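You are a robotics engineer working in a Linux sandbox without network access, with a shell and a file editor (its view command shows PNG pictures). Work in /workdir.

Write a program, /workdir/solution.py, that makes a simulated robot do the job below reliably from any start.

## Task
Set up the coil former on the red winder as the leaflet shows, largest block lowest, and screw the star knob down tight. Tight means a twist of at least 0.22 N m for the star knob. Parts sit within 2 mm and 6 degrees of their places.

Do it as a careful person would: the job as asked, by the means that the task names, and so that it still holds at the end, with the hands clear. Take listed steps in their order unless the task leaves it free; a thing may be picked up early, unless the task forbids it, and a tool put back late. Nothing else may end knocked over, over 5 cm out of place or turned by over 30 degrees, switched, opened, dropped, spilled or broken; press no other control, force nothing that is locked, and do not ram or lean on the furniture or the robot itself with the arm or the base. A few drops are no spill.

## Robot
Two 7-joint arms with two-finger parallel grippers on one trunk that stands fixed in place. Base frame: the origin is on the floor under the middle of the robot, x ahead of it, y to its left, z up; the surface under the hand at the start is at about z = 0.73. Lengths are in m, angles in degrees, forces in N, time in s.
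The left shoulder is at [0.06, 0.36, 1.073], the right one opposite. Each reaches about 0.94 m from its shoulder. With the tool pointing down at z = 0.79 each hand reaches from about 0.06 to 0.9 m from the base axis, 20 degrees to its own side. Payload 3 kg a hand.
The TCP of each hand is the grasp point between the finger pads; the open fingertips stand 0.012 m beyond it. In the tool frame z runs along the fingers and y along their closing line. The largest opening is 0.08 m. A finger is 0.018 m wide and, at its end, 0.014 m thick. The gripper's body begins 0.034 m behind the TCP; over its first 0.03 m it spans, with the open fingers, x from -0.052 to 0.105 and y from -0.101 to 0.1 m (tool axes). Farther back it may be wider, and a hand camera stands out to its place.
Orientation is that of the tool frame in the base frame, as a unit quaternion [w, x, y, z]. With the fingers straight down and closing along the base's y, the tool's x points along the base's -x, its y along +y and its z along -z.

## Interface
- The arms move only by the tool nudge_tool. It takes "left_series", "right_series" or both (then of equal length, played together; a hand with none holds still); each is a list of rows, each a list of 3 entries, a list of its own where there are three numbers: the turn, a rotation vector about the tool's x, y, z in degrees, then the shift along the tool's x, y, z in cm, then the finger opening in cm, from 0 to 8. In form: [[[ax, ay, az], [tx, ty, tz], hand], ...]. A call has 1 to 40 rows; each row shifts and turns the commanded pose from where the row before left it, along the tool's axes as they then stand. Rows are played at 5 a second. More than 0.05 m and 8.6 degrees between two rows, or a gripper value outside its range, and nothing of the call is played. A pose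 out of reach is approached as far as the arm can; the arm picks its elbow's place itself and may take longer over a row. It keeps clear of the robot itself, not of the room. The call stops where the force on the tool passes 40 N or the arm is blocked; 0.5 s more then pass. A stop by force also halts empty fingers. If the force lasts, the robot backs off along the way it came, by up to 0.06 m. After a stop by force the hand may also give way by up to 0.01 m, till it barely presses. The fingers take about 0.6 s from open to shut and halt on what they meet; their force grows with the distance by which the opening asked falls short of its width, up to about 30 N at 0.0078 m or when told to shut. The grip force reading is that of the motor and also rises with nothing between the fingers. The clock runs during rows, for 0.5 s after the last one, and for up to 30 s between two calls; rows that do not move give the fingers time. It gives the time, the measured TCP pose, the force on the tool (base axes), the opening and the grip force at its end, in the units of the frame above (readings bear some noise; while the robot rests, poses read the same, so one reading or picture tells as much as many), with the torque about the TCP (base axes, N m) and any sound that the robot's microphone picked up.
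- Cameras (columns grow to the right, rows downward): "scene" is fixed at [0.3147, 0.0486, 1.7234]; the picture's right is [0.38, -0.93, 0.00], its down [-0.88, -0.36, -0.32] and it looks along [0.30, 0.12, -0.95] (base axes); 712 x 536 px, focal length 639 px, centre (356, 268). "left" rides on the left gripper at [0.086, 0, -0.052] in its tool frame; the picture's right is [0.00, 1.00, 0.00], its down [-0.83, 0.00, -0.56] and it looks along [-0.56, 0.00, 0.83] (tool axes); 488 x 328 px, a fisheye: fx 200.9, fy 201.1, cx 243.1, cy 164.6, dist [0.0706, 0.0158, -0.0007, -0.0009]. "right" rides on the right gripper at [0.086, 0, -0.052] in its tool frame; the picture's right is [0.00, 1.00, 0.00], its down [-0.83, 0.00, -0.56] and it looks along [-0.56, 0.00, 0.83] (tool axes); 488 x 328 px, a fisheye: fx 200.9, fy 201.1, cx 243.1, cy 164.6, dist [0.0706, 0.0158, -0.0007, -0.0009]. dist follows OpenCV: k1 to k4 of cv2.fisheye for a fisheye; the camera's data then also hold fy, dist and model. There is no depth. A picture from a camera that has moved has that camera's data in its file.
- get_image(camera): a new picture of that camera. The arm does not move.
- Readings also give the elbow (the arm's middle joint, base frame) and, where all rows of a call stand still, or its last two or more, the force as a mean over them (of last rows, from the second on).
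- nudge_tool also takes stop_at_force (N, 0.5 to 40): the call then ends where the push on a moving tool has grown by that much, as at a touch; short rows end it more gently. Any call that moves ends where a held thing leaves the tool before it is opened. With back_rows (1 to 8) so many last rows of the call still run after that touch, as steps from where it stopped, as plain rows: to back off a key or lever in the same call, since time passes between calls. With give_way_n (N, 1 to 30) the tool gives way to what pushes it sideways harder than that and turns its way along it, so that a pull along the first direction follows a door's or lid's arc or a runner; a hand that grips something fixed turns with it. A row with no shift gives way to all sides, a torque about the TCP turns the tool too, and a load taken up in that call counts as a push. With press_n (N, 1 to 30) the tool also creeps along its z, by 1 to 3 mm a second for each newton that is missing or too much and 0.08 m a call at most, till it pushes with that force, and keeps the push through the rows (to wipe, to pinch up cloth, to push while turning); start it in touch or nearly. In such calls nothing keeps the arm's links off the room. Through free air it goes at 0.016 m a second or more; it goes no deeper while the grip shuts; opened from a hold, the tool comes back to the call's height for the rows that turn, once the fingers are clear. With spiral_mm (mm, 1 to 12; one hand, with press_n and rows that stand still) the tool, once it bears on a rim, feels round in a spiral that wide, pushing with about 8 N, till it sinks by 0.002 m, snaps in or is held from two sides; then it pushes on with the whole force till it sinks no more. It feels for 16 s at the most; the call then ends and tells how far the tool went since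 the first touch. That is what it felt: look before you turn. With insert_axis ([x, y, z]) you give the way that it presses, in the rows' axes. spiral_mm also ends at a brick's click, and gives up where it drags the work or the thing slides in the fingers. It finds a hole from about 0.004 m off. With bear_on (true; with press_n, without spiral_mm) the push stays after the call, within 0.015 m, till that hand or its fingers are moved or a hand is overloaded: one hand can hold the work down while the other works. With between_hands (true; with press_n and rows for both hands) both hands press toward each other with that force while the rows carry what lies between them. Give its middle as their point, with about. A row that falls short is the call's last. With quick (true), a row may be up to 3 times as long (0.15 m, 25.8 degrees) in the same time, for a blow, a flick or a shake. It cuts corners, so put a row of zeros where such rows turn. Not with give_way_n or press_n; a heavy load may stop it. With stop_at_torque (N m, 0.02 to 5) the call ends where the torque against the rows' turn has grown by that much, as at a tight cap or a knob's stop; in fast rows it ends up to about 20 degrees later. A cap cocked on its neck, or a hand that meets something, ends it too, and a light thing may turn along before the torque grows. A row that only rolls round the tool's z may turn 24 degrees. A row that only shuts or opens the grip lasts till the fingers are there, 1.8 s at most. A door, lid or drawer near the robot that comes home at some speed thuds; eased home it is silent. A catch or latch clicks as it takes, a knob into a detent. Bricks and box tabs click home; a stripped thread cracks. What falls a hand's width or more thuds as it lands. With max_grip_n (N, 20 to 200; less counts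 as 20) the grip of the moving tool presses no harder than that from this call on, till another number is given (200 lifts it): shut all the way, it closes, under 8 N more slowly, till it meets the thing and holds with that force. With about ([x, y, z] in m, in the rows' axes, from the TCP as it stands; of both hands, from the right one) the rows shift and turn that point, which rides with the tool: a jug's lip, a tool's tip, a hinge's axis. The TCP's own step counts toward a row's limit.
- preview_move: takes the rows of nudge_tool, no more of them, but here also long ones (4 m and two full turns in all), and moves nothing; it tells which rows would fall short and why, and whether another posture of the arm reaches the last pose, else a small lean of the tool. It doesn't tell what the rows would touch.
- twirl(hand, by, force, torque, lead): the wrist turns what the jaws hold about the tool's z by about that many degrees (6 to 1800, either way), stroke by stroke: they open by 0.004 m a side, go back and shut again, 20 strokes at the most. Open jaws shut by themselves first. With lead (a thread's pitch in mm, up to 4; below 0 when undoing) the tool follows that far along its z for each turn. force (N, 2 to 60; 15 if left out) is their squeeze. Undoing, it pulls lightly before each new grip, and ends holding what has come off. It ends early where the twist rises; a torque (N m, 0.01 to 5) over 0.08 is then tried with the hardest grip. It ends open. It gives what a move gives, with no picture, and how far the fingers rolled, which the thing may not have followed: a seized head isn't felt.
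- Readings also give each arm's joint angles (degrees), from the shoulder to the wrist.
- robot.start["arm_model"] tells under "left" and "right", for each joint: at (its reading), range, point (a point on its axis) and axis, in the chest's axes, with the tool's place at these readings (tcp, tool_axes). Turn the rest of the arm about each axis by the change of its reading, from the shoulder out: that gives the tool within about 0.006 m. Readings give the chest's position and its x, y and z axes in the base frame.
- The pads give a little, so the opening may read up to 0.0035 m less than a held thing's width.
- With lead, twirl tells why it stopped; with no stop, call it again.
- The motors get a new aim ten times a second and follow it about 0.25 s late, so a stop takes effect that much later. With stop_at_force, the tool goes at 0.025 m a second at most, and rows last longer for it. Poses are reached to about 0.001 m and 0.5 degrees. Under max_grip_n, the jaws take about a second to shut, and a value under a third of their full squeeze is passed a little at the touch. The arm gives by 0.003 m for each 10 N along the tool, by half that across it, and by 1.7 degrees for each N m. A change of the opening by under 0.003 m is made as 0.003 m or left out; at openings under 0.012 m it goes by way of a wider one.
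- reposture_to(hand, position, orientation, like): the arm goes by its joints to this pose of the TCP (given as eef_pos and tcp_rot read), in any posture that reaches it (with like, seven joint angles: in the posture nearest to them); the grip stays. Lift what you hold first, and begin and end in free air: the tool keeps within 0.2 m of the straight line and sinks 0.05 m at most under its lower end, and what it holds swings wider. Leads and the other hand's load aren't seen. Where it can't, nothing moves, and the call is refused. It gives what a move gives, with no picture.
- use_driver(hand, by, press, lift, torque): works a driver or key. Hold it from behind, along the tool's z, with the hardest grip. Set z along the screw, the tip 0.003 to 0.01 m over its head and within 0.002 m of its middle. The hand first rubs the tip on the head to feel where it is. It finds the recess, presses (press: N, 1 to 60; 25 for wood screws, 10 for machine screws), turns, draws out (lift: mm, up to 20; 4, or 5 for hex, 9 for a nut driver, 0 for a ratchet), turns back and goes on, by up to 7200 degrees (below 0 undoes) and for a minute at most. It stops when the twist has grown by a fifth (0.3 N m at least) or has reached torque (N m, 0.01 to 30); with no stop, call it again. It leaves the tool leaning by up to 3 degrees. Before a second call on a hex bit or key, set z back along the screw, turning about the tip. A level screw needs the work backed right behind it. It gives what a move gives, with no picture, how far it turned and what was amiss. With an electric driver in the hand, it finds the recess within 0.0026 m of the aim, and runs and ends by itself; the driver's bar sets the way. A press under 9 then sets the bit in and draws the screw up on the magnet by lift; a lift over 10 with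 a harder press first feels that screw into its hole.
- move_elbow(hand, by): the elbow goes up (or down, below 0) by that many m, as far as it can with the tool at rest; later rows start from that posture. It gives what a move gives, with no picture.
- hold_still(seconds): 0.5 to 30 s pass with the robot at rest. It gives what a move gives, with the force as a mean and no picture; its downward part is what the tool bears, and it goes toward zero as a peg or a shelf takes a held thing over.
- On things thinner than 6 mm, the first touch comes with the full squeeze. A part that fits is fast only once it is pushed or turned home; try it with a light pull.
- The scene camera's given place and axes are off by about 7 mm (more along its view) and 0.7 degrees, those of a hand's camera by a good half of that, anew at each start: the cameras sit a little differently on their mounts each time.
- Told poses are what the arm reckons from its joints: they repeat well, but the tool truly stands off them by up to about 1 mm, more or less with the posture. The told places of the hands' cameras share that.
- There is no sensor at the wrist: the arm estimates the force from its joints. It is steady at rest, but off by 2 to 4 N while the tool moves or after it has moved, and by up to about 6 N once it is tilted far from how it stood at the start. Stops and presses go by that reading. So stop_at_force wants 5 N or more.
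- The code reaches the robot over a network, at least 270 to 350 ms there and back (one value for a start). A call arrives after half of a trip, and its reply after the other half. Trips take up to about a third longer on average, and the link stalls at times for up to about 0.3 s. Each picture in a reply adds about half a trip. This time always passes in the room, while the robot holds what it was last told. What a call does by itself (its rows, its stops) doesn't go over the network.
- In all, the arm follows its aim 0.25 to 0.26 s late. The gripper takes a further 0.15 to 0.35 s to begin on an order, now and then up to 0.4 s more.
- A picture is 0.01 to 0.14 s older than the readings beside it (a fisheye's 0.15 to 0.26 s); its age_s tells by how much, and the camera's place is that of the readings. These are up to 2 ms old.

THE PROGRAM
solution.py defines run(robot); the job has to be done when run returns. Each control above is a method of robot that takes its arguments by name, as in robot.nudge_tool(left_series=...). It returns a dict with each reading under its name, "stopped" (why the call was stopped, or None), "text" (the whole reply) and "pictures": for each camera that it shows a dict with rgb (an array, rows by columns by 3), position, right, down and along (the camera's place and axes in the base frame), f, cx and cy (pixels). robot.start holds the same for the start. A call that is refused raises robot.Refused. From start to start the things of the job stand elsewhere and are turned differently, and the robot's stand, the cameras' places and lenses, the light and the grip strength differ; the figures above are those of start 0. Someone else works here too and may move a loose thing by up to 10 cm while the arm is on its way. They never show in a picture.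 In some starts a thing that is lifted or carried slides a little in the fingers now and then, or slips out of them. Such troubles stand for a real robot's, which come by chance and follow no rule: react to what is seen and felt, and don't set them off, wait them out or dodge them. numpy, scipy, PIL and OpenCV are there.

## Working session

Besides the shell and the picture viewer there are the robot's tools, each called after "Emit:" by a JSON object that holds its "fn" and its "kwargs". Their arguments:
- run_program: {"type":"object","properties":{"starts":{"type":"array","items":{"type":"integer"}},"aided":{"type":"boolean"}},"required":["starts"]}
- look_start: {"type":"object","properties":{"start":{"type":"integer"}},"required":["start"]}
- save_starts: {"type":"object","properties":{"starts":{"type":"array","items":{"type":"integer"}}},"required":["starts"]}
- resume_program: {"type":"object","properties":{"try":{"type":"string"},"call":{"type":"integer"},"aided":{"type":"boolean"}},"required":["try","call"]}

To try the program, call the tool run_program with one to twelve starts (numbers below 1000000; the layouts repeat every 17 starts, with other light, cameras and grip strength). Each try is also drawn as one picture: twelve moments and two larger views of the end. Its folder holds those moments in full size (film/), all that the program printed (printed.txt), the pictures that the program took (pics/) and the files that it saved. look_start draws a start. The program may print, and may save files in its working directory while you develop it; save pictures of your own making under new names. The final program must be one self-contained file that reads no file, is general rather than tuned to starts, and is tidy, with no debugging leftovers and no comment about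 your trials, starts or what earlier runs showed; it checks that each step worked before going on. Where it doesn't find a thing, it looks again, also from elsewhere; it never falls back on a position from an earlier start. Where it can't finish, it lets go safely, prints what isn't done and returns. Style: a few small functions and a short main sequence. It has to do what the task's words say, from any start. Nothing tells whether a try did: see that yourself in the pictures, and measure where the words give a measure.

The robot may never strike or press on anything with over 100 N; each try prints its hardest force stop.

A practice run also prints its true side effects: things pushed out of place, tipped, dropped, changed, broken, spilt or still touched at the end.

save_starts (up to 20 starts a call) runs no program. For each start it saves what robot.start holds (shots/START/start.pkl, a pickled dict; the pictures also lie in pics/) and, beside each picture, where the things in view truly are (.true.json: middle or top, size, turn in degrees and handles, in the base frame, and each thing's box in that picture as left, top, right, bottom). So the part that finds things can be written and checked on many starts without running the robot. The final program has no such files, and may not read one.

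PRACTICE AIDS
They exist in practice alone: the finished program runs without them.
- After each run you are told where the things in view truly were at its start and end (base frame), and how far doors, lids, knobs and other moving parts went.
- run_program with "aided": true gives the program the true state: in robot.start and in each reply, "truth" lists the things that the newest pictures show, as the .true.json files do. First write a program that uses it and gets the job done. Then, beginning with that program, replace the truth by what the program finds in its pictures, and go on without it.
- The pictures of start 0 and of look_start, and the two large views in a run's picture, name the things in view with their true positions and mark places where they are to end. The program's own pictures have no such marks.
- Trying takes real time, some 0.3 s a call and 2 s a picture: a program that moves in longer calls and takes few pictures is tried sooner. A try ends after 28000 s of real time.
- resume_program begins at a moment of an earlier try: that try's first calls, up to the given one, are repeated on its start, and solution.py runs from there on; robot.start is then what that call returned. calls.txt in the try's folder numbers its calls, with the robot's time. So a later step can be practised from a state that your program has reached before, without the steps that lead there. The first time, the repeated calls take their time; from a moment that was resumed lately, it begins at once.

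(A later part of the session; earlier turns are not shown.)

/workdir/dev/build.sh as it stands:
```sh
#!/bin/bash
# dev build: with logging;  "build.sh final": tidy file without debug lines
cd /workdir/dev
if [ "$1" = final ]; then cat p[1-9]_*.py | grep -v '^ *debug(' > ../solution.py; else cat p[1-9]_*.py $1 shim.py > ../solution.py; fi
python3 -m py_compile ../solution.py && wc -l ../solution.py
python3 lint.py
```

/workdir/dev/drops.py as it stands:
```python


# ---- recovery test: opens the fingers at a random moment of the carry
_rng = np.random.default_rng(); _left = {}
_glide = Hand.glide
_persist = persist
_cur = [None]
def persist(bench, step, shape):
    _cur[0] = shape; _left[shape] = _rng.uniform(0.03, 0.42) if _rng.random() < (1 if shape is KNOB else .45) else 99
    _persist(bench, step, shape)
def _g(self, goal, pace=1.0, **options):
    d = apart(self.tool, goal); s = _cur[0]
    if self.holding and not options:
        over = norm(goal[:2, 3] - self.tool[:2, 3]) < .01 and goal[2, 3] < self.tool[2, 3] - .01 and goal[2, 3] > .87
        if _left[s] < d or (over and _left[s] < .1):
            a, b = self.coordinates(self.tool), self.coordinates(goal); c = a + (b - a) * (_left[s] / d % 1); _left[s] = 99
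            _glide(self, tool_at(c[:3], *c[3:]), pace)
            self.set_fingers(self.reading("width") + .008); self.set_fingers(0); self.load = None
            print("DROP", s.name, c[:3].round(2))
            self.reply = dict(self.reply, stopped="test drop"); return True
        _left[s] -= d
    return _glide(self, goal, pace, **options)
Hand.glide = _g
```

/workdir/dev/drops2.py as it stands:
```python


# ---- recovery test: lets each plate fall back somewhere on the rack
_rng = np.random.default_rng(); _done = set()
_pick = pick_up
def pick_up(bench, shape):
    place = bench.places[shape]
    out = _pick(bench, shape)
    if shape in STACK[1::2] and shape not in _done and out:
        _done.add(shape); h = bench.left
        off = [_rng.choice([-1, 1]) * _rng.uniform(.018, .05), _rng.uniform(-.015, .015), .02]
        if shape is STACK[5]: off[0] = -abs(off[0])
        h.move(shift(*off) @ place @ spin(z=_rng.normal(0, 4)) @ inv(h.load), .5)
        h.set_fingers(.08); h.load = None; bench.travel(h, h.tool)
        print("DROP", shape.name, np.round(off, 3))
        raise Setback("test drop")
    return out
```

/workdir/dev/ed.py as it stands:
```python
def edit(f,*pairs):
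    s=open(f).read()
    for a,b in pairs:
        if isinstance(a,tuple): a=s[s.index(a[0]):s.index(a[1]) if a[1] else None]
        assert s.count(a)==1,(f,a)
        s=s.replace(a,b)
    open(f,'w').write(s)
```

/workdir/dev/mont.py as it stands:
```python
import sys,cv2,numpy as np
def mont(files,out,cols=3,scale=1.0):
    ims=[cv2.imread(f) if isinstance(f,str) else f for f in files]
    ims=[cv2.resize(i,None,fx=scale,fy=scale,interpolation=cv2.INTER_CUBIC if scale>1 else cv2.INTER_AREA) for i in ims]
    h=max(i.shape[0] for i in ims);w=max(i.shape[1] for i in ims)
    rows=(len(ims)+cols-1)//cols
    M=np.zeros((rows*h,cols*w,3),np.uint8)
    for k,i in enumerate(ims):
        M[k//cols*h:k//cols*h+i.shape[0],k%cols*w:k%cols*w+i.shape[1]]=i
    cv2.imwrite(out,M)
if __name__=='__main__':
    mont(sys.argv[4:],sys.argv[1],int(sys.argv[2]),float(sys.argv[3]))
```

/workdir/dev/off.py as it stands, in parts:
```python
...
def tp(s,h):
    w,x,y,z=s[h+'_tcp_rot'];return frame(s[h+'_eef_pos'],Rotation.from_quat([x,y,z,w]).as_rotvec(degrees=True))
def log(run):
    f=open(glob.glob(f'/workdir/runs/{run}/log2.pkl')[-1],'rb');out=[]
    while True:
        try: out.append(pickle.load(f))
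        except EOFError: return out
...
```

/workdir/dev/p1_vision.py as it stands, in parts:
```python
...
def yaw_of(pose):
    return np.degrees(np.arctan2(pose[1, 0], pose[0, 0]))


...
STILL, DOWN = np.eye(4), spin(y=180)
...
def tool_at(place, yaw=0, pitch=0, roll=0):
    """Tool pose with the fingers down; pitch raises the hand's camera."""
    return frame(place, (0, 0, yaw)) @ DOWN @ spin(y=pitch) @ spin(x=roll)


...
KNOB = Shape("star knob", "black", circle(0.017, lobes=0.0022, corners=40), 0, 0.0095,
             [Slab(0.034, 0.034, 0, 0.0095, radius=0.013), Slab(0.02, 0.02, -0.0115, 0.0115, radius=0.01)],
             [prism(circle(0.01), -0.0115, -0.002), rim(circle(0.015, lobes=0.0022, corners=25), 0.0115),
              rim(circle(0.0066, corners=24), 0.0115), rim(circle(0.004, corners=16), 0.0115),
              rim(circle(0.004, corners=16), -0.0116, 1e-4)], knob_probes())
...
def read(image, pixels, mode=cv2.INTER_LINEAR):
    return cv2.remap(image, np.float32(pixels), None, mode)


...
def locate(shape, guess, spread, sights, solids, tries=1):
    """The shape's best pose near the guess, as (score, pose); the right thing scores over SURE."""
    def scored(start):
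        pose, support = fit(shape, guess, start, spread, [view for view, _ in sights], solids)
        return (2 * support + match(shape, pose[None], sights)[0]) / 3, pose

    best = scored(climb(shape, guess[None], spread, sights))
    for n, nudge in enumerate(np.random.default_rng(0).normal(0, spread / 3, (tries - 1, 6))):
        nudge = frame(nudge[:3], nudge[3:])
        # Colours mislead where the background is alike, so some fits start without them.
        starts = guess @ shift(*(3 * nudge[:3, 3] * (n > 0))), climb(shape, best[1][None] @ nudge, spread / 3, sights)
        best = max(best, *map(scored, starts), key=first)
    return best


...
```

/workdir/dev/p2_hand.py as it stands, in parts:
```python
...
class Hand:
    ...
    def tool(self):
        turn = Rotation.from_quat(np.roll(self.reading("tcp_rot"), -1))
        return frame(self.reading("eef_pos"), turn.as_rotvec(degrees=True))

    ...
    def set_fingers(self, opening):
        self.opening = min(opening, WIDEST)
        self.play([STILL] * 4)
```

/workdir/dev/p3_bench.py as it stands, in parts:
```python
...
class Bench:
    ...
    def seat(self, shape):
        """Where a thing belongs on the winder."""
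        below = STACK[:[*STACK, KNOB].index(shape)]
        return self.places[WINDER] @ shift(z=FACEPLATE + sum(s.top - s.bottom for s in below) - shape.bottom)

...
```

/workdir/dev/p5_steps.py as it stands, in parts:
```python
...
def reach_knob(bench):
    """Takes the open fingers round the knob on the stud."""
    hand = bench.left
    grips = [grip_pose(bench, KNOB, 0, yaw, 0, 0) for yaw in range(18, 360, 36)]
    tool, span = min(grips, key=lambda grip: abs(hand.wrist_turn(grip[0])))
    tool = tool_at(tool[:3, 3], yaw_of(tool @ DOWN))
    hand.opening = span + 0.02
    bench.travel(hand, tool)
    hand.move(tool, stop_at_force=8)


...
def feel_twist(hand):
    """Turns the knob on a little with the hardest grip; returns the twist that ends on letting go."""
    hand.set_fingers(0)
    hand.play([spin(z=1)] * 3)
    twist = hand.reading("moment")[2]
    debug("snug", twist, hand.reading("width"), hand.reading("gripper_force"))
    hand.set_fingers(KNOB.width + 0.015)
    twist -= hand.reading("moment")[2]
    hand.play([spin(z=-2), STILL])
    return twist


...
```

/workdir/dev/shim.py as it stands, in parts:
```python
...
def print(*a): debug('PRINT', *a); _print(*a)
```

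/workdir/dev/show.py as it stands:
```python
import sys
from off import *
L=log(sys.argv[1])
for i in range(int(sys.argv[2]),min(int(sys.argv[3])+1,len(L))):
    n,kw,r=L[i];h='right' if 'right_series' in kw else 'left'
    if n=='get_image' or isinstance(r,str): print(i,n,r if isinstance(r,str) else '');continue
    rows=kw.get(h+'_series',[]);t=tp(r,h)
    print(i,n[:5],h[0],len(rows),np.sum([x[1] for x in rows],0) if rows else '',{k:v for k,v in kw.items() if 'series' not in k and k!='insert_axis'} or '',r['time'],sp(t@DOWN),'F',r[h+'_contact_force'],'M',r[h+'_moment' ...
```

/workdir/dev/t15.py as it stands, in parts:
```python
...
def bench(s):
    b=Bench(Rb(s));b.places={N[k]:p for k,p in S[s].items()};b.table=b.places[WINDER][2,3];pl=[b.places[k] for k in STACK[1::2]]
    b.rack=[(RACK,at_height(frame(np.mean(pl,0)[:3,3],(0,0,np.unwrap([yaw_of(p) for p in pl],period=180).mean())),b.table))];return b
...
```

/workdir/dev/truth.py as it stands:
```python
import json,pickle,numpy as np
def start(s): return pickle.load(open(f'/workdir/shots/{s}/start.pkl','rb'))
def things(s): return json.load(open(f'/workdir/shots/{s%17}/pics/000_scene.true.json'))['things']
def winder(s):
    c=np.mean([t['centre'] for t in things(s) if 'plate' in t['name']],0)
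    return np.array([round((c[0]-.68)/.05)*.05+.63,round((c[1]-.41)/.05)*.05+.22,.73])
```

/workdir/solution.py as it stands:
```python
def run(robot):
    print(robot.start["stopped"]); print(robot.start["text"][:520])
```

Emit:
{"fn": "resume_program", "kwargs": {"try": "030_start126", "call": 178}}

```text
start 126: the program ran to its end; ended at 650 s after 0 calls; force stops 1, the hardest at 40 N; side effects: fo knob is still touched; picture: runs/034_start126/film.png
truly, at the start (base frame, m): large former block middle [0.779, 0.272, 0.738], turned -171.0 degrees; divider plate middle [0.59, 0.46, 0.746], turned -90.0 degrees; medium former block middle [0.677, 0.135, 0.738], turned 39.0 degrees; divider plate middle [0.68, 0.46, 0.746], turned -90.0 degrees; small former block middle [0.774, 0.022, 0.738], turned -65.0 degrees; cheek plate middle [0.764, 0.469, 0.747], turned -90.0 degrees; star knob middle [0.646, 0.025, 0.741], turned -68.0 degrees
truly, at the end (base frame, m): large former block middle [0.63, 0.27, 0.81], turned 90.0 degrees; divider plate middle [0.63, 0.27, 0.82], turned -90.0 degrees; medium former block middle [0.63, 0.27, 0.83], turned 90.0 degrees; divider plate middle [0.63, 0.27, 0.84], turned -90.0 degrees; small former block middle [0.63, 0.27, 0.85], turned -90.0 degrees; cheek plate middle [0.63, 0.27, 0.861], turned -89.0 degrees; star knob middle [0.63, 0.27, 0.875], turned -144.0 degrees; leaflet middle [0.964, 0.225, 0.863], turned -92.0 degrees
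stopped in row 1 (left hand): the force on the tool passed its limit at 40 N (the readings are from after the stop); the commanded pose is now the measured one
time: 650.1
left_eef_pos: [0.63, 0.2705, 0.8851]
left_tcp_rot: [0.001, 0.586, 0.811, -0.001]
left_contact_force: [-0.6, 0.1, 0.0]
left_mean force: [-0.62, 0.23, 0.0]
left_moment: [0.08, -0.03, 0.19]
left_width: 0.035
left_gripper_force: 24.1
left_joint angles: [-6.2, 20.8, 15.3, 121.4, -8.4, 38.8, -57.1]
left_elbow: [0.2481, 0.359, 1.3401]
right_eef_pos: [0.3494, -0.4999, 1.0494]
right_tcp_rot: [0.0, 0.0, 1.0, 0.0]
right_contact_force: [-2.5, -0.1, 0.4]
right_mean force: [-2.56, 0.46, 0.94]
right_moment: [0.02, -0.
```

```bash
cd /workdir/dev; cp final_030.py ../solution.py; cat > t55.py <<'E'
from off import *
for d in sorted(glob.glob('/workdir/runs/033*/log2.pkl')+glob.glob('/workdir/runs/026*/log2.pkl')):
    run=d.split('/')[-2];L=log(run);s=int(run.split('start')[1]);w=np.array(winder(s))
    tw=[i for i,x in enumerate(L) if x[0]=='twirl'][-1]
    t=tp(L[tw][2],'left');o=f"{run} twirl end off {((t[:3,3]-w)[:2]*1000).round(1)}"
    i=next(i for i in range(tw,len(L)) if L[i][0]=='nudge_tool' and L[i][1]['left_series'][0][2]==0)
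    a,b=tp(L[i-1][2],'left'),tp(L[i][2],'left');y=a[:3,1]
    print(o,f"| along y: open {(a[:3,3]-w)[:2]@y[:2]*1000:.1f} shut {(b[:3,3]-w)[:2]@y[:2]*1000:.1f} twirl {(t[:3,3]-w)[:2]@y[:2]*1000:.1f}",'Fy',[round(float(np.dot(L[k][2]['left_contact_force'],y))) for k in range(i,i+24,4)],'w',[L[k][2]['left_width'] for k in (i,i+20)],'g',L[i][2]['left_gripper_force'])
E
python3 t55.py
```

```text
026_start108 twirl end off [0.3 0.2] | along y: open -1.1 shut 0.3 twirl 0.4 Fy [3, 1, 3, 2, 1, 1] w [0.035, 0.035] g 35.2
026_start69 twirl end off [0.4 1. ] | along y: open 2.1 shut 0.7 twirl 0.8 Fy [-5, -4, -2, -6, -4, -4] w [0.035, 0.035] g 24.4
026_start70 twirl end off [-0.3 -0.2] | along y: open 0.6 shut -0.4 twirl -0.4 Fy [-3, -2, -4, -1, -3, -2] w [0.035, 0.035] g 27.9
026_start71 twirl end off [ 0.  -0.3] | along y: open -0.3 shut -0.2 twirl -0.1 Fy [4, 1, -3, 5, 0, 3] w [0.035, 0.035] g 30.9Traceback (most recent call last):
  File "/workdir/dev/t55.py", line 4, in <module>
    tw=[i for i,x in enumerate(L) if x[0]=='twirl'][-1]
       ~~~~~~~~~~~~~~~~~~~~~~~~~~~~~~~~~~~~~~~~~~~~^^^^
IndexError: list index out of range
```

```bash
cd /workdir/dev; sed -i "s/    tw=\[/    if s==73: continue\n    tw=[/" t55.py; python3 t55.py; python3 show.py 033_start130 200 214 70
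```

```text
026_start108 twirl end off [0.3 0.2] | along y: open -1.1 shut 0.3 twirl 0.4 Fy [3, 1, 3, 2, 1, 1] w [0.035, 0.035] g 35.2
026_start69 twirl end off [0.4 1. ] | along y: open 2.1 shut 0.7 twirl 0.8 Fy [-5, -4, -2, -6, -4, -4] w [0.035, 0.035] g 24.4
026_start70 twirl end off [-0.3 -0.2] | along y: open 0.6 shut -0.4 twirl -0.4 Fy [-3, -2, -4, -1, -3, -2] w [0.035, 0.035] g 27.9
026_start71 twirl end off [ 0.  -0.3] | along y: open -0.3 shut -0.2 twirl -0.1 Fy [4, 1, -3, 5, 0, 3] w [0.035, 0.035] g 30.9
026_start74 twirl end off [-0.2 -0.7] | along y: open -2.2 shut -0.1 twirl -0.5 Fy [5, 4, 5, 5, 4, 5] w [0.0351, 0.0351] g 28.9
026_start76 twirl end off [-0.9 -0.4] | along y: open -0.2 shut -0.7 twirl -1.0 Fy [-7, -4, -6, -3, -4, -5] w [0.0348, 0.0348] g 41.2
026_start79 twirl end off [0.6 1.3] | along y: open -0.6 shut 0.7 twirl 1.1 Fy [2, 7, 6, 9, 5, 8] w [0.0349, 0.0349] g 39.4
026_start80 twirl end off [-0.4 -0.3] | along y: open -1.2 shut 0.1 twirl -0.5 Fy [6, 5, 6, 6, 5, 4] w [0.035, 0.035] g 29.8
026_start83 twirl end off [ 0.1 -0.3] | along y: open -1.9 shut 0.3 twirl -0.0 Fy [2, 3, 3, 4, 4, 0] w [0.0349, 0.0349] g 44.2
026_start86 twirl end off [ 0.1 -0.3] | along y: open -0.1 shut -0.2 twirl -0.1 Fy [-4, -4, -1, 2, -2, -1] w [0.035, 0.035] g 39.1
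026_start91 twirl end off [-0.4 -1. ] | along y: open -1.7 shut -0.2 twirl -0.8 Fy [5, 3, 3, 3, 4, 2] w [0.0349, 0.0349] g 28.0
033_start126 twirl end off [0.4 0.2] | along y: open -2.1 shut 0.1 twirl 0.4 Fy [7, 7, 7, 7, 6, 6] w [0.035, 0.035] g 24.0
033_start129 twirl end off [-0.6 -0.5] | along y: open -2.4 shut -0.7 twirl -0.8 Fy [4, 9, 5, 8, 9, 4] w [0.035, 0.035] g 34.6
033_start130 twirl end off [-0.1  0.4] | along y: open -1.1 shut 0.2 twirl 0.1 Fy [4, 5, 6, 1, 4, 4] w [0.0352, 0.0352] g 23.0
033_start131 twirl end off [-1.1 -0.7] | along y: open -1.6 shut -0.5 twirl -1.3 Fy [3, 6, 2, 6, 6, 5] w [0.0351, 0.0353] g 23.1
033_start132 twirl end off [0.1 0.7] | along y: open -1.6 shut 0.3 twirl 0.3 Fy [5, 6, 2, 5, 1, 5] w [0.0352, 0.0352] g 28.0
033_start133 twirl end off [ 0.2 -0.5] | along y: open -1.3 shut -0.2 twirl 0.0 Fy [2, 2, 3, 1, 3, 4] w [0.035, 0.035] g 34.1
033_start134 twirl end off [0.5 1.2] | along y: open -1.0 shut 0.8 twirl 0.9 Fy [2, 3, 6, 2, 6, 8] w [0.0352, 0.0352] g 26.1
033_start135 twirl end off [ 0.3 -1. ] | along y: open -1.3 shut -0.4 twirl -0.3 Fy [4, 3, 1, 1, 3, 1] w [0.035, 0.035] g 28.3
033_start143 twirl end off [ 0.  -0.2] | along y: open -0.5 shut -0.0 twirl -0.1 Fy [3, -1, -2, -1, -2, -2] w [0.035, 0.035] g 29.8
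033_start146 twirl end off [0.8 0.1] | along y: open -1.5 shut 0.2 twirl 0.8 Fy [2, 2, 4, 5, 2, 2] w [0.035, 0.035] g 24.9
200 get_image 
201 nudge l 21 [0.01 0.06 3.04] {'stop_at_force': 8} 538.4 [480.5  21.3 751.7] yaw -93.2 tilt 0.4 F [-0.2, 1.7, 1.3] M [-0.12, 0.05, 0.07] 0.0546 
202 nudge l 4 [0. 0. 0.]  540.5 [480.9  20.8 751.9] yaw -92.8 tilt 0.5 F [-0.9, 1.6, 1.0] M [-0.12, 0.03, 0.05] 0.0352 
203 nudge l 5 [-0.03 -0.02 -4.  ] {'stop_at_force': 15} 543.2 [480.5  21.  791.2] yaw -92.8 tilt 0.5 F [-0.8, 0.7, -2.1] M [0.02, -0.15, 0.18] 0.0352 
204 nudge l 10 [ -0.1   -0.05 -13.4 ]  546.1 [480.8  21.  925.5] yaw -92.8 tilt 0.5 F [-0.2, 0.7, -0.6] M [-0.1, 0.01, 0.06] 0.0352 
205 get_image 
206 nudge l 9 [10.45 19.64 -0.19]  550.6 [679.9 119.1 926.4] yaw -90.2 tilt 0.6 F [-0.8, 0.5, -1.1] M [-0.13, -0.08, 0.09] 0.0352 
207 get_image 
208 nudge l 3 [ 0.07 -0.02  2.41]  553.8 [679.4 119.9 902.6] yaw -90.2 tilt 1.0 F [-1.6, 0.9, 1.4] M [-0.14, -0.18, 0.04] 0.0352 
209 nudge l 5 [0. 0. 0.] {'press_n': 8, 'spiral_mm': 2} 558.7 [679.9 120.4 893.1] yaw -90.2 tilt 0.7 F [-0.4, 0.1, 1.8] M [-0.05, -0.18, 0.07] 0.0352 stopped in row 5 (left hand): it sank and bears again, or is held from
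210 twirl l 0  {'hand': 'left', 'by': 900, 'force': 15, 'torque': 0.4, 'lead': 1.25} 623.4 [680.1 120.2 890.7] yaw -90.6 tilt 0.7 F [-0.1, 1.5, 1.0] M [-0.15, -0.11, 0.07] 0.0542 
211 twirl l 0  {'hand': 'left', 'by': 900, 'force': 15, 'torque': 0.4, 'lead': 1.25} 689.5 [680.  119.6 888.3] yaw -91.8 tilt 0.8 F [0.4, 0.4, 0.3] M [-0.06, 0.12, 0.01] 0.054 
212 twirl l 0  {'hand': 'left', 'by': 900, 'force': 15, 'torque': 0.4, 'lead': 1.25} 737.5 [679.9 120.4 887.3] yaw -82.5 tilt 1.1 F [-0.4, 1.1, 0.8] M [-0.15, -0.04, 0.16] 0.0534 the twist at the wrist rose to the torque asked for
213 nudge l 4 [0. 0. 0.]  739.8 [679.9 120.4 887.2] yaw -82.5 tilt 1.1 F [-0.4, 1.2, 0.6] M [-0.14, -0.02, 0.17] 0.0734 
214 nudge l 3 [ 0.07 -0.03 -3.8 ]  741.3 [679.6 120.  924.9] yaw -82.5 tilt 1.1 F [1.0, 0.5, -0.8] M [-0.08, 0.0, 0.04] 0.0734 
```

```bash
cd /workdir/dev; cat > e.py <<'E'
from ed import edit
edit('p5_steps.py',
 ('"""Takes the open fingers round the knob on the stud."""','"""Takes the open fingers round the knob, centred on the stud."""'),
 ('tool = tool_at(tool[:3, 3], yaw_of(tool @ DOWN))','tool = tool_at([*bench.seat(KNOB)[:2, 3], tool[2, 3]], yaw_of(tool @ DOWN))'),
 ('''ends on letting go."""
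    hand.set_fingers(0)
''','''ends on letting go."""
    hand.set_fingers(KNOB.width - 0.003)  # a light touch first, which centres the hand
    hand.set_fingers(0)
'''))
edit('p1_vision.py',
 ('so some fits start without them.\n        starts = ','so some fits begin without them.\n        seeds = '),
 ('*map(scored, starts)','*map(scored, seeds)'))
E
python3 e.py; ./build.sh; grep -n -A12 'def feel_twist' p5_steps.py
```

```text
1256 ../solution.py
unused [] long []
214:def feel_twist(hand):
215-    """Turns the knob on a little with the hardest grip; returns the twist that ends on letting go."""
216-    hand.set_fingers(KNOB.width - 0.003)  # a light touch first, which centres the hand
217-    hand.set_fingers(0)
218-    hand.play([spin(z=1)] * 3)
219-    twist = hand.reading("moment")[2]
220-    debug("snug", twist, hand.reading("width"), hand.reading("gripper_force"))
221-    hand.set_fingers(KNOB.width + 0.015)
222-    twist -= hand.reading("moment")[2]
223-    hand.play([spin(z=-2), STILL])
224-    return twist
225-
226-
```

Emit:
{"fn": "run_program", "kwargs": {"starts": [136,137,138,139,140,141,142,144,145,147,160,163]}}

```text
start 136: the program ran to its end; ended at 732 s after 209 calls; force stops 0; side effects: none; picture: runs/035_start136/film.png
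truly, at the start (base frame, m): large former block middle [0.525, 0.168, 0.738], turned 59.0 degrees; divider plate middle [0.585, 0.407, 0.746], turned -93.0 degrees; medium former block middle [0.611, -0.022, 0.738], turned 86.0 degrees; divider plate middle [0.68, 0.41, 0.746], turned -90.0 degrees; small former block middle [0.768, 0.176, 0.738], turned 43.0 degrees; cheek plate middle [0.77, 0.41, 0.747], turned -90.0 degrees; star knob middle [0.691, -0.051, 0.741], turned 172.0 degrees
truly, at the end (base frame, m): large former block middle [0.63, 0.22, 0.81], turned -90.0 degrees; divider plate middle [0.63, 0.22, 0.82], turned -90.0 degrees; medium former block middle [0.63, 0.22, 0.83], turned 90.0 degrees; divider plate middle [0.63, 0.22, 0.84], turned -90.0 degrees; small former block middle [0.63, 0.22, 0.85], turned -90.0 degrees; cheek plate middle [0.63, 0.22, 0.861], turned -89.0 degrees; star knob middle [0.63, 0.22, 0.875], turned 109.0 degrees
The star knob takes a twist of 0.53 N m.
calls 209 real 851 cpu 98

start 137: the program ran to its end; ended at 795 s after 227 calls; force stops 0; side effects: none; picture: runs/035_start137/film.png
truly, at the start (base frame, m): large former block middle [0.754, 0.227, 0.738], turned 101.0 degrees; divider plate middle [0.59, 0.41, 0.746], turned -90.0 degrees; medium former block middle [0.748, 0.022, 0.738], turned -100.0 degrees; divider plate middle [0.685, 0.414, 0.746], turned -86.0 degrees; small former block middle [0.559, 0.235, 0.738], turned 103.0 degrees; cheek plate middle [0.764, 0.419, 0.747], turned -91.0 degrees; star knob middle [0.58, 0.14, 0.741], turned -30.0 degrees
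truly, at the end (base frame, m): large former block middle [0.63, 0.22, 0.81], turned 91.0 degrees; divider plate middle [0.63, 0.22, 0.82], turned -89.0 degrees; medium former block middle [0.63, 0.22, 0.83], turned -89.0 degrees; divider plate middle [0.63, 0.22, 0.84], turned -90.0 degrees; small former block middle [0.63, 0.22, 0.85], turned 90.0 degrees; cheek plate middle [0.63, 0.22, 0.861], turned -90.0 degrees; star knob middle [0.63, 0.22, 0.875], turned -115.0 degrees
The star knob takes a twist of 0.60 N m.
calls 227 real 1001 cpu 107

start 138: the program ran to its end; ended at 916 s after 270 calls; force stops 0; side effects: none; picture: runs/035_start138/film.png
truly, at the start (base frame, m): large former block middle [0.781, -0.113, 0.738], turned 81.0 degrees; divider plate middle [0.64, 0.26, 0.746], turned -90.0 degrees; medium former block middle [0.764, 0.009, 0.738], turned 85.0 degrees; divider plate middle [0.722, 0.259, 0.746], turned -90.0 degrees; small former block middle [0.467, -0.158, 0.738], turned 142.0 degrees; cheek plate middle [0.82, 0.26, 0.747], turned -90.0 degrees; star knob middle [0.616, 0.005, 0.741], turned 31.0 degrees
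truly, at the end (base frame, m): large former block middle [0.68, 0.07, 0.81], turned 90.0 degrees; divider plate middle [0.68, 0.071, 0.84], turned -90.0 degrees; medium former block middle [0.68, 0.07, 0.83], turned 90.0 degrees; divider plate middle [0.68, 0.07, 0.82], turned -90.0 degrees; small former block middle [0.68, 0.07, 0.85], turned 91.0 degrees; cheek plate middle [0.68, 0.071, 0.861], turned -89.0 degrees; star knob middle [0.68, 0.07, 0.875], turned -32.0 degrees
The star knob takes a twist of 0.72 N m.
calls 270 real 969 cpu 119

start 139: the program ran to its end; ended at 732 s after 203 calls; force stops 0; side effects: none; picture: runs/035_start139/film.png
truly, at the start (base frame, m): large former block middle [0.63, 0.104, 0.738], turned -8.0 degrees; divider plate middle [0.69, 0.41, 0.746], turned -90.0 degrees; medium former block middle [0.861, 0.101, 0.738], turned 24.0 degrees; divider plate middle [0.785, 0.407, 0.746], turned -91.0 degrees; small former block middle [0.529, -0.01, 0.738], turned -64.0 degrees; cheek plate middle [0.874, 0.411, 0.747], turned -93.0 degrees; star knob middle [0.622, 0.196, 0.741], turned 120.0 degrees
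truly, at the end (base frame, m): large former block middle [0.73, 0.22, 0.81], turned -90.0 degrees; divider plate middle [0.73, 0.22, 0.84], turned -90.0 degrees; medium former block middle [0.73, 0.22, 0.83], turned -90.0 degrees; divider plate middle [0.73, 0.22, 0.82], turned -90.0 degrees; small former block middle [0.73, 0.22, 0.85], turned -90.0 degrees; cheek plate middle [0.73, 0.22, 0.861], turned -90.0 degrees; star knob middle [0.73, 0.22, 0.875], turned -28.0 degrees
The star knob takes a twist of 0.53 N m.
calls 203 real 847 cpu 57

start 140: the program ran to its end; ended at 800 s after 232 calls; force stops 0; side effects: none; picture: runs/035_start140/film.png
truly, at the start (base frame, m): large former block middle [0.564, 0.251, 0.738], turned 38.0 degrees; divider plate middle [0.64, 0.41, 0.746], turned -90.0 degrees; medium former block middle [0.66, 0.06, 0.738], turned 14.0 degrees; divider plate middle [0.721, 0.416, 0.746], turned -89.0 degrees; small former block middle [0.756, -0.136, 0.738], turned 70.0 degrees; cheek plate middle [0.82, 0.418, 0.747], turned -76.0 degrees; star knob middle [0.794, 0.084, 0.741], turned -160.0 degrees
truly, at the end (base frame, m): large former block middle [0.68, 0.22, 0.81], turned -90.0 degrees; divider plate middle [0.68, 0.22, 0.84], turned -90.0 degrees; medium former block middle [0.68, 0.22, 0.83], turned 90.0 degrees; divider plate middle [0.68, 0.22, 0.82], turned -90.0 degrees; small former block middle [0.68, 0.22, 0.85], turned 90.0 degrees; cheek plate middle [0.68, 0.22, 0.861], turned -91.0 degrees; star knob middle [0.68, 0.22, 0.875], turned 151.0 degrees
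The star knob takes a twist of 0.53 N m.
calls 232 real 907 cpu 62

start 141: the program ran to its end; ended at 839 s after 245 calls; force stops 0; side effects: none; picture: runs/035_start141/film.png
truly, at the start (base frame, m): large former block middle [0.675, -0.056, 0.738], turned -107.0 degrees; divider plate middle [0.59, 0.31, 0.746], turned -90.0 degrees; medium former block middle [0.502, 0.076, 0.738], turned 2.0 degrees; divider plate middle [0.686, 0.312, 0.746], turned -88.0 degrees; small former block middle [0.657, -0.21, 0.738], turned 116.0 degrees; cheek plate middle [0.77, 0.31, 0.747], turned -90.0 degrees; star knob middle [0.747, 0.083, 0.742], turned -71.0 degrees
truly, at the end (base frame, m): large former block middle [0.63, 0.12, 0.81], turned -90.0 degrees; divider plate middle [0.63, 0.12, 0.84], turned -91.0 degrees; medium former block middle [0.63, 0.12, 0.83], turned -91.0 degrees; divider plate middle [0.63, 0.12, 0.82], turned -90.0 degrees; small former block middle [0.63, 0.12, 0.85], turned 89.0 degrees; cheek plate middle [0.63, 0.121, 0.861], turned -89.0 degrees; star knob middle [0.63, 0.12, 0.875], turned -102.0 degrees
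The star knob takes a twist of 0.54 N m.
calls 245 real 926 cpu 99

start 142: the program ran to its end; ended at 1140 s after 320 calls; force stops 0; side effects: none; picture: runs/035_start142/film.png
truly, at the start (base frame, m): large former block middle [0.735, -0.005, 0.738], turned 108.0 degrees; divider plate middle [0.59, 0.21, 0.746], turned -90.0 degrees; medium former block middle [0.46, 0.07, 0.738], turned 42.0 degrees; divider plate middle [0.68, 0.21, 0.746], turned -90.0 degrees; small former block middle [0.543, -0.136, 0.738], turned 32.0 degrees; cheek plate middle [0.771, 0.217, 0.747], turned -91.0 degrees; star knob middle [0.755, 0.111, 0.741], turned 108.0 degrees
truly, at the end (base frame, m): large former block middle [0.63, 0.02, 0.81], turned 90.0 degrees; divider plate middle [0.63, 0.02, 0.82], turned -90.0 degrees; medium former block middle [0.63, 0.02, 0.83], turned 90.0 degrees; divider plate middle [0.63, 0.02, 0.84], turned -91.0 degrees; small former block middle [0.63, 0.02, 0.85], turned 90.0 degrees; cheek plate middle [0.63, 0.02, 0.861], turned -91.0 degrees; star knob middle [0.63, 0.02, 0.875], turned 146.0 degrees
Trying again: stopped in row 5 (left hand): the held thing left the tool; the commanded pose is now the measured one.
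Trying again: stopped in row 6 (left hand): the held thing left the tool; the commanded pose is now the measured one.
The star knob takes a twist of 0.58 N m.
calls 320 real 1174 cpu 232

start 144: the program ran to its end; ended at 681 s after 195 calls; force stops 0; side effects: none; picture: runs/035_start144/film.png
truly, at the start (base frame, m): large former block middle [0.586, 0.342, 0.738], turned 33.0 degrees; divider plate middle [0.69, 0.46, 0.746], turned -90.0 degrees; medium former block middle [0.648, -0.014, 0.738], turned 15.0 degrees; divider plate middle [0.78, 0.453, 0.746], turned -86.0 degrees; small former block middle [0.673, 0.111, 0.738], turned -142.0 degrees; cheek plate middle [0.877, 0.468, 0.747], turned -89.0 degrees; star knob middle [0.569, 0.231, 0.741], turned -166.0 degrees
truly, at the end (base frame, m): large former block middle [0.73, 0.27, 0.81], turned -90.0 degrees; divider plate middle [0.73, 0.27, 0.82], turned -90.0 degrees; medium former block middle [0.73, 0.27, 0.83], turned 90.0 degrees; divider plate middle [0.73, 0.27, 0.84], turned -90.0 degrees; small former block middle [0.73, 0.27, 0.85], turned -90.0 degrees; cheek plate middle [0.73, 0.27, 0.861], turned -90.0 degrees; star knob middle [0.73, 0.27, 0.875], turned 98.0 degrees
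The star knob takes a twist of 0.65 N m.
calls 195 real 853 cpu 56

start 145: the program ran to its end; ended at 686 s after 198 calls; force stops 0; side effects: none; picture: runs/035_start145/film.png
truly, at the start (base frame, m): large former block middle [0.611, -0.209, 0.738], turned -77.0 degrees; divider plate middle [0.59, 0.31, 0.746], turned -90.0 degrees; medium former block middle [0.746, 0.057, 0.738], turned 113.0 degrees; divider plate middle [0.689, 0.315, 0.746], turned -91.0 degrees; small former block middle [0.688, -0.061, 0.738], turned 126.0 degrees; cheek plate middle [0.77, 0.31, 0.747], turned -90.0 degrees; star knob middle [0.477, 0.01, 0.741], turned -178.0 degrees
truly, at the end (base frame, m): large former block middle [0.63, 0.12, 0.81], turned -90.0 degrees; divider plate middle [0.63, 0.12, 0.82], turned -90.0 degrees; medium former block middle [0.63, 0.12, 0.83], turned 90.0 degrees; divider plate middle [0.63, 0.12, 0.84], turned -90.0 degrees; small former block middle [0.63, 0.12, 0.85], turned 91.0 degrees; cheek plate middle [0.63, 0.12, 0.861], turned -90.0 degrees; star knob middle [0.63, 0.12, 0.875], turned 120.0 degrees
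The star knob takes a twist of 0.37 N m.
calls 198 real 781 cpu 49

start 147: the program ran to its end; ended at 805 s after 252 calls; force stops 0; side effects: none; picture: runs/035_start147/film.png
truly, at the start (base frame, m): large former block middle [0.662, -0.031, 0.738], turned -7.0 degrees; divider plate middle [0.64, 0.31, 0.746], turned -90.0 degrees; medium former block middle [0.544, 0.234, 0.738], turned -62.0 degrees; divider plate middle [0.733, 0.313, 0.746], turned -91.0 degrees; small former block middle [0.762, -0.16, 0.738], turned -1.0 degrees; cheek plate middle [0.821, 0.309, 0.747], turned -85.0 degrees; star knob middle [0.799, 0.101, 0.741], turned -92.0 degrees
truly, at the end (base frame, m): large former block middle [0.68, 0.12, 0.81], turned -90.0 degrees; divider plate middle [0.68, 0.12, 0.82], turned -90.0 degrees; medium former block middle [0.68, 0.12, 0.83], turned -90.0 degrees; divider plate middle [0.68, 0.12, 0.84], turned -91.0 degrees; small former block middle [0.68, 0.12, 0.85], turned -90.0 degrees; cheek plate middle [0.68, 0.12, 0.861], turned -90.0 degrees; star knob middle [0.68, 0.12, 0.875], turned -142.0 degrees
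The star knob takes a twist of 0.50 N m.
calls 252 real 917 cpu 68

start 160: the program ran to its end; ended at 689 s after 196 calls; force stops 0; side effects: none; picture: runs/035_start160/film.png
truly, at the start (base frame, m): large former block middle [0.779, 0.272, 0.738], turned -171.0 degrees; divider plate middle [0.59, 0.46, 0.746], turned -90.0 degrees; medium former block middle [0.677, 0.134, 0.738], turned 39.0 degrees; divider plate middle [0.68, 0.46, 0.746], turned -90.0 degrees; small former block middle [0.774, 0.022, 0.738], turned -65.0 degrees; cheek plate middle [0.764, 0.469, 0.747], turned -90.0 degrees; star knob middle [0.646, 0.024, 0.741], turned -68.0 degrees
truly, at the end (base frame, m): large former block middle [0.63, 0.27, 0.81], turned 90.0 degrees; divider plate middle [0.63, 0.27, 0.82], turned -90.0 degrees; medium former block middle [0.63, 0.27, 0.83], turned 90.0 degrees; divider plate middle [0.63, 0.27, 0.84], turned -90.0 degrees; small former block middle [0.63, 0.27, 0.85], turned -90.0 degrees; cheek plate middle [0.63, 0.27, 0.861], turned -90.0 degrees; star knob middle [0.63, 0.27, 0.875], turned -164.0 degrees
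The star knob takes a twist of 0.43 N m.
calls 196 real 813 cpu 51

start 163: the program ran to its end; ended at 784 s after 238 calls; force stops 0; side effects: none; picture: runs/035_start163/film.png
truly, at the start (base frame, m): large former block middle [0.607, -0.149, 0.738], turned 144.0 degrees; divider plate middle [0.695, 0.414, 0.746], turned -96.0 degrees; medium former block middle [0.771, -0.015, 0.738], turned 68.0 degrees; divider plate middle [0.777, 0.416, 0.746], turned -92.0 degrees; small former block middle [0.726, 0.085, 0.738], turned -142.0 degrees; cheek plate middle [0.865, 0.405, 0.747], turned -92.0 degrees; star knob middle [0.665, -0.043, 0.741], turned -73.0 degrees
truly, at the end (base frame, m): large former block middle [0.73, 0.22, 0.81], turned 90.0 degrees; divider plate middle [0.73, 0.221, 0.82], turned -90.0 degrees; medium former block middle [0.73, 0.22, 0.83], turned 90.0 degrees; divider plate middle [0.73, 0.22, 0.84], turned -90.0 degrees; small former block middle [0.73, 0.22, 0.85], turned -90.0 degrees; cheek plate middle [0.73, 0.221, 0.861], turned -91.0 degrees; star knob middle [0.73, 0.22, 0.875], turned -148.0 degrees
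Trying again: the star knob has been moved.
The star knob takes a twist of 0.62 N m.
calls 238 real 872 cpu 78
```

```bash
cd /workdir/dev; cat > t56.py <<'E'
from off import *
for d in sorted(glob.glob('/workdir/runs/035*/log2.pkl')):
    run=d.split('/')[-2];L=log(run);s=int(run.split('start')[1]);w=np.array(winder(s))
    tw=[i for i,x in enumerate(L) if x[0]=='twirl'][-1]
    i=next(i for i in range(tw,len(L)) if L[i][0]=='nudge_tool' and L[i][1]['left_series'][0][2]==0)
    a,b=tp(L[i-2][2],'left'),tp(L[i][2],'left');y=a[:3,1]
    print(run,f"off {(a[:3,3]-b[:3,3])[:2]@y[:2]*1000:.1f}",'Fy',[round(float(np.dot(L[k][2]['left_contact_force'],y))) for k in range(i,i+30,5)],'light g',L[i-1][2]['left_gripper_force'],'g',L[i][2]['left_gripper_force'],'twist',[round(L[k+1][2]['left_moment'][2]-L[k+2][2]['left_moment'][2],2) for k in range(i,i+30,5)], 'unwinds',sum(x[0]=='reposture_to' for x in L))
E
python3 t56.py; grep -E 'PRINT|likeliest|left the|push' ../runs/035_start142/debug.txt | cut -c1-170
```

```text
035_start136 off 0.4 Fy [0, 2, 0, -2, -1, -1] light g 4.3 g 24.8 twist [0.32, 0.37, 0.59, 0.44, 0.48, 0.59] unwinds 0
035_start137 off -0.3 Fy [0, 2, 2, 6, 1, 7] light g 9.4 g 31.0 twist [0.44, 0.52, 0.6, 0.63, 0.66, 0.5] unwinds 0
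035_start138 off -0.4 Fy [-2, 0, 1, -2, 1, 2] light g 8.7 g 42.5 twist [0.7, 0.75, 0.46, 0.9, 0.71, 0.8] unwinds 0
035_start139 off -0.1 Fy [-2, 2, 2, 0, 2, 1] light g 12.4 g 42.3 twist [0.42, 0.59, 0.44, 0.57, 0.45, 0.65] unwinds 0
035_start140 off -0.7 Fy [1, -3, -3, -1, -1, -1] light g 5.9 g 41.4 twist [0.57, 0.58, 0.5, 0.69, 0.64, 0.3] unwinds 0
035_start141 off -0.2 Fy [-1, -1, -1, 0, -1, 0] light g 7.5 g 24.7 twist [0.55, 0.65, 0.42, 0.47, 0.71, 0.55] unwinds 0
035_start142 off 0.0 Fy [-1, -1, 0, 0, -2, -1] light g 4.7 g 24.5 twist [0.64, 0.5, 0.48, 0.66, 0.63, 0.54] unwinds 0
035_start144 off -0.9 Fy [3, 1, 0, 4, 2, 0] light g 6.1 g 39.4 twist [0.52, 0.28, 0.63, 0.79, 0.66, 0.52] unwinds 0
035_start145 off 0.2 Fy [1, 0, -1, 1, 0, -1] light g 11.5 g 37.2 twist [0.51, 0.48, 0.46, 0.27, 0.36, 0.39] unwinds 0
035_start147 off -1.2 Fy [1, 4, 2, 2, 1, 4] light g 5.4 g 28.4 twist [0.61, 0.37, 0.44, 0.58, 0.36, 0.61] unwinds 0
035_start160 off -0.7 Fy [4, 0, 2, 0, -1, -1] light g 5.5 g 38.7 twist [0.43, 0.33, 0.28, 0.69, 0.4, 0.36] unwinds 0
035_start163 off -0.5 Fy [4, 0, 3, 2, 3, -2] light g 3.8 g 30.0 twist [0.53, 0.43, 0.65, 0.73, 0.54, 0.58] unwinds 0
138 likeliest small block 0.897 (543.5 -135.4 737.9 y-147.8 t0.0)
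184    t=539.4 nudge_tool: stopped in row 5 (left hand): the held thing left the tool; the commanded pose is now the measured one 
184 PRINT Trying again: stopped in row 5 (left hand): the held thing left the tool; the commanded pose is now the measured one.
192 likeliest star knob 0.807 (763.4 109.4 741.2 y-146.4 t0.0)
200    t=593.9 nudge_tool: stopped in row 6 (left hand): the held thing left the tool; the commanded pose is now the measured one 
200 PRINT Trying again: stopped in row 6 (left hand): the held thing left the tool; the commanded pose is now the measured one.
208 likeliest star knob 0.714 (683.6 117.2 741.1 y66.9 t180.0)
220 likeliest star knob 0.757 (683.4 117.2 741.1 y-2.6 t180.0)
240 likeliest star knob 0.691 (625.9 430.3 744.1 y-109.4 t53.0)
246 likeliest star knob 0.575 (628.0 425.5 741.2 y177.6 t0.0)
314 PRINT The star knob takes a twist of 0.58 N m.
320 PRINT calls 320 real 1174 cpu 232
```

```bash
cd /workdir/dev; for f in drops.py drops2.py drops3.py; do python3 - <<E
s=open('/workdir/runs/028_start36/solution.py').read();print("$f",open("$f").read() in s)
E
done; cat drops3.py; ls ../runs | grep ^028; grep -c reposture ../runs/03[0-5]*/calls.txt | grep -v ':0'; ./build.sh drops3.py
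```

```text
drops.py True
drops2.py False
drops3.py True


# ---- recovery test: the knob alone, dropped again and again during the carry
_rng = np.random.default_rng()
def _get(bench, shape):
    bench.find(shape)
    return pick_up(bench, shape) and plan_threading(bench, shape)
def run(robot):
    bench = Bench(robot); bench.survey(); hand = bench.left
    for shape in STACK: persist(bench, stack, shape)
    for n in range(1):
        persist(bench, _get, KNOB)
        seat = bench.seat(KNOB); goal = hand.tool.copy(); u = _rng.uniform(0, .9) * (_rng.random() < .7)
        goal[:2, 3] += u * (seat - goal)[:2, 3]; hand.move(goal, .7)
        low = at_height(goal, bench.table + _rng.uniform(.08, .14))
        if gap(bench.obstacles(), hand.body(low, .05) - [0, 0, .02]) > .015: hand.move(low, .5)
        print("DROP", n, hand.tool[:3, 3].round(2), hand.reply["time"])
        let_go(bench, hand, .008); bench.last_seen[KNOB] = hand.tool[:3, 3]
    persist(bench, screw_tight, KNOB); bench.call_in(None)
028_start34
028_start35
028_start36
028_start37
028_start39
028_start41
028_start43
028_start44
028_start45
028_start46
028_start49
028_start50
../runs/030_start120/calls.txt:1
1275 ../solution.py
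unused [] long []
```

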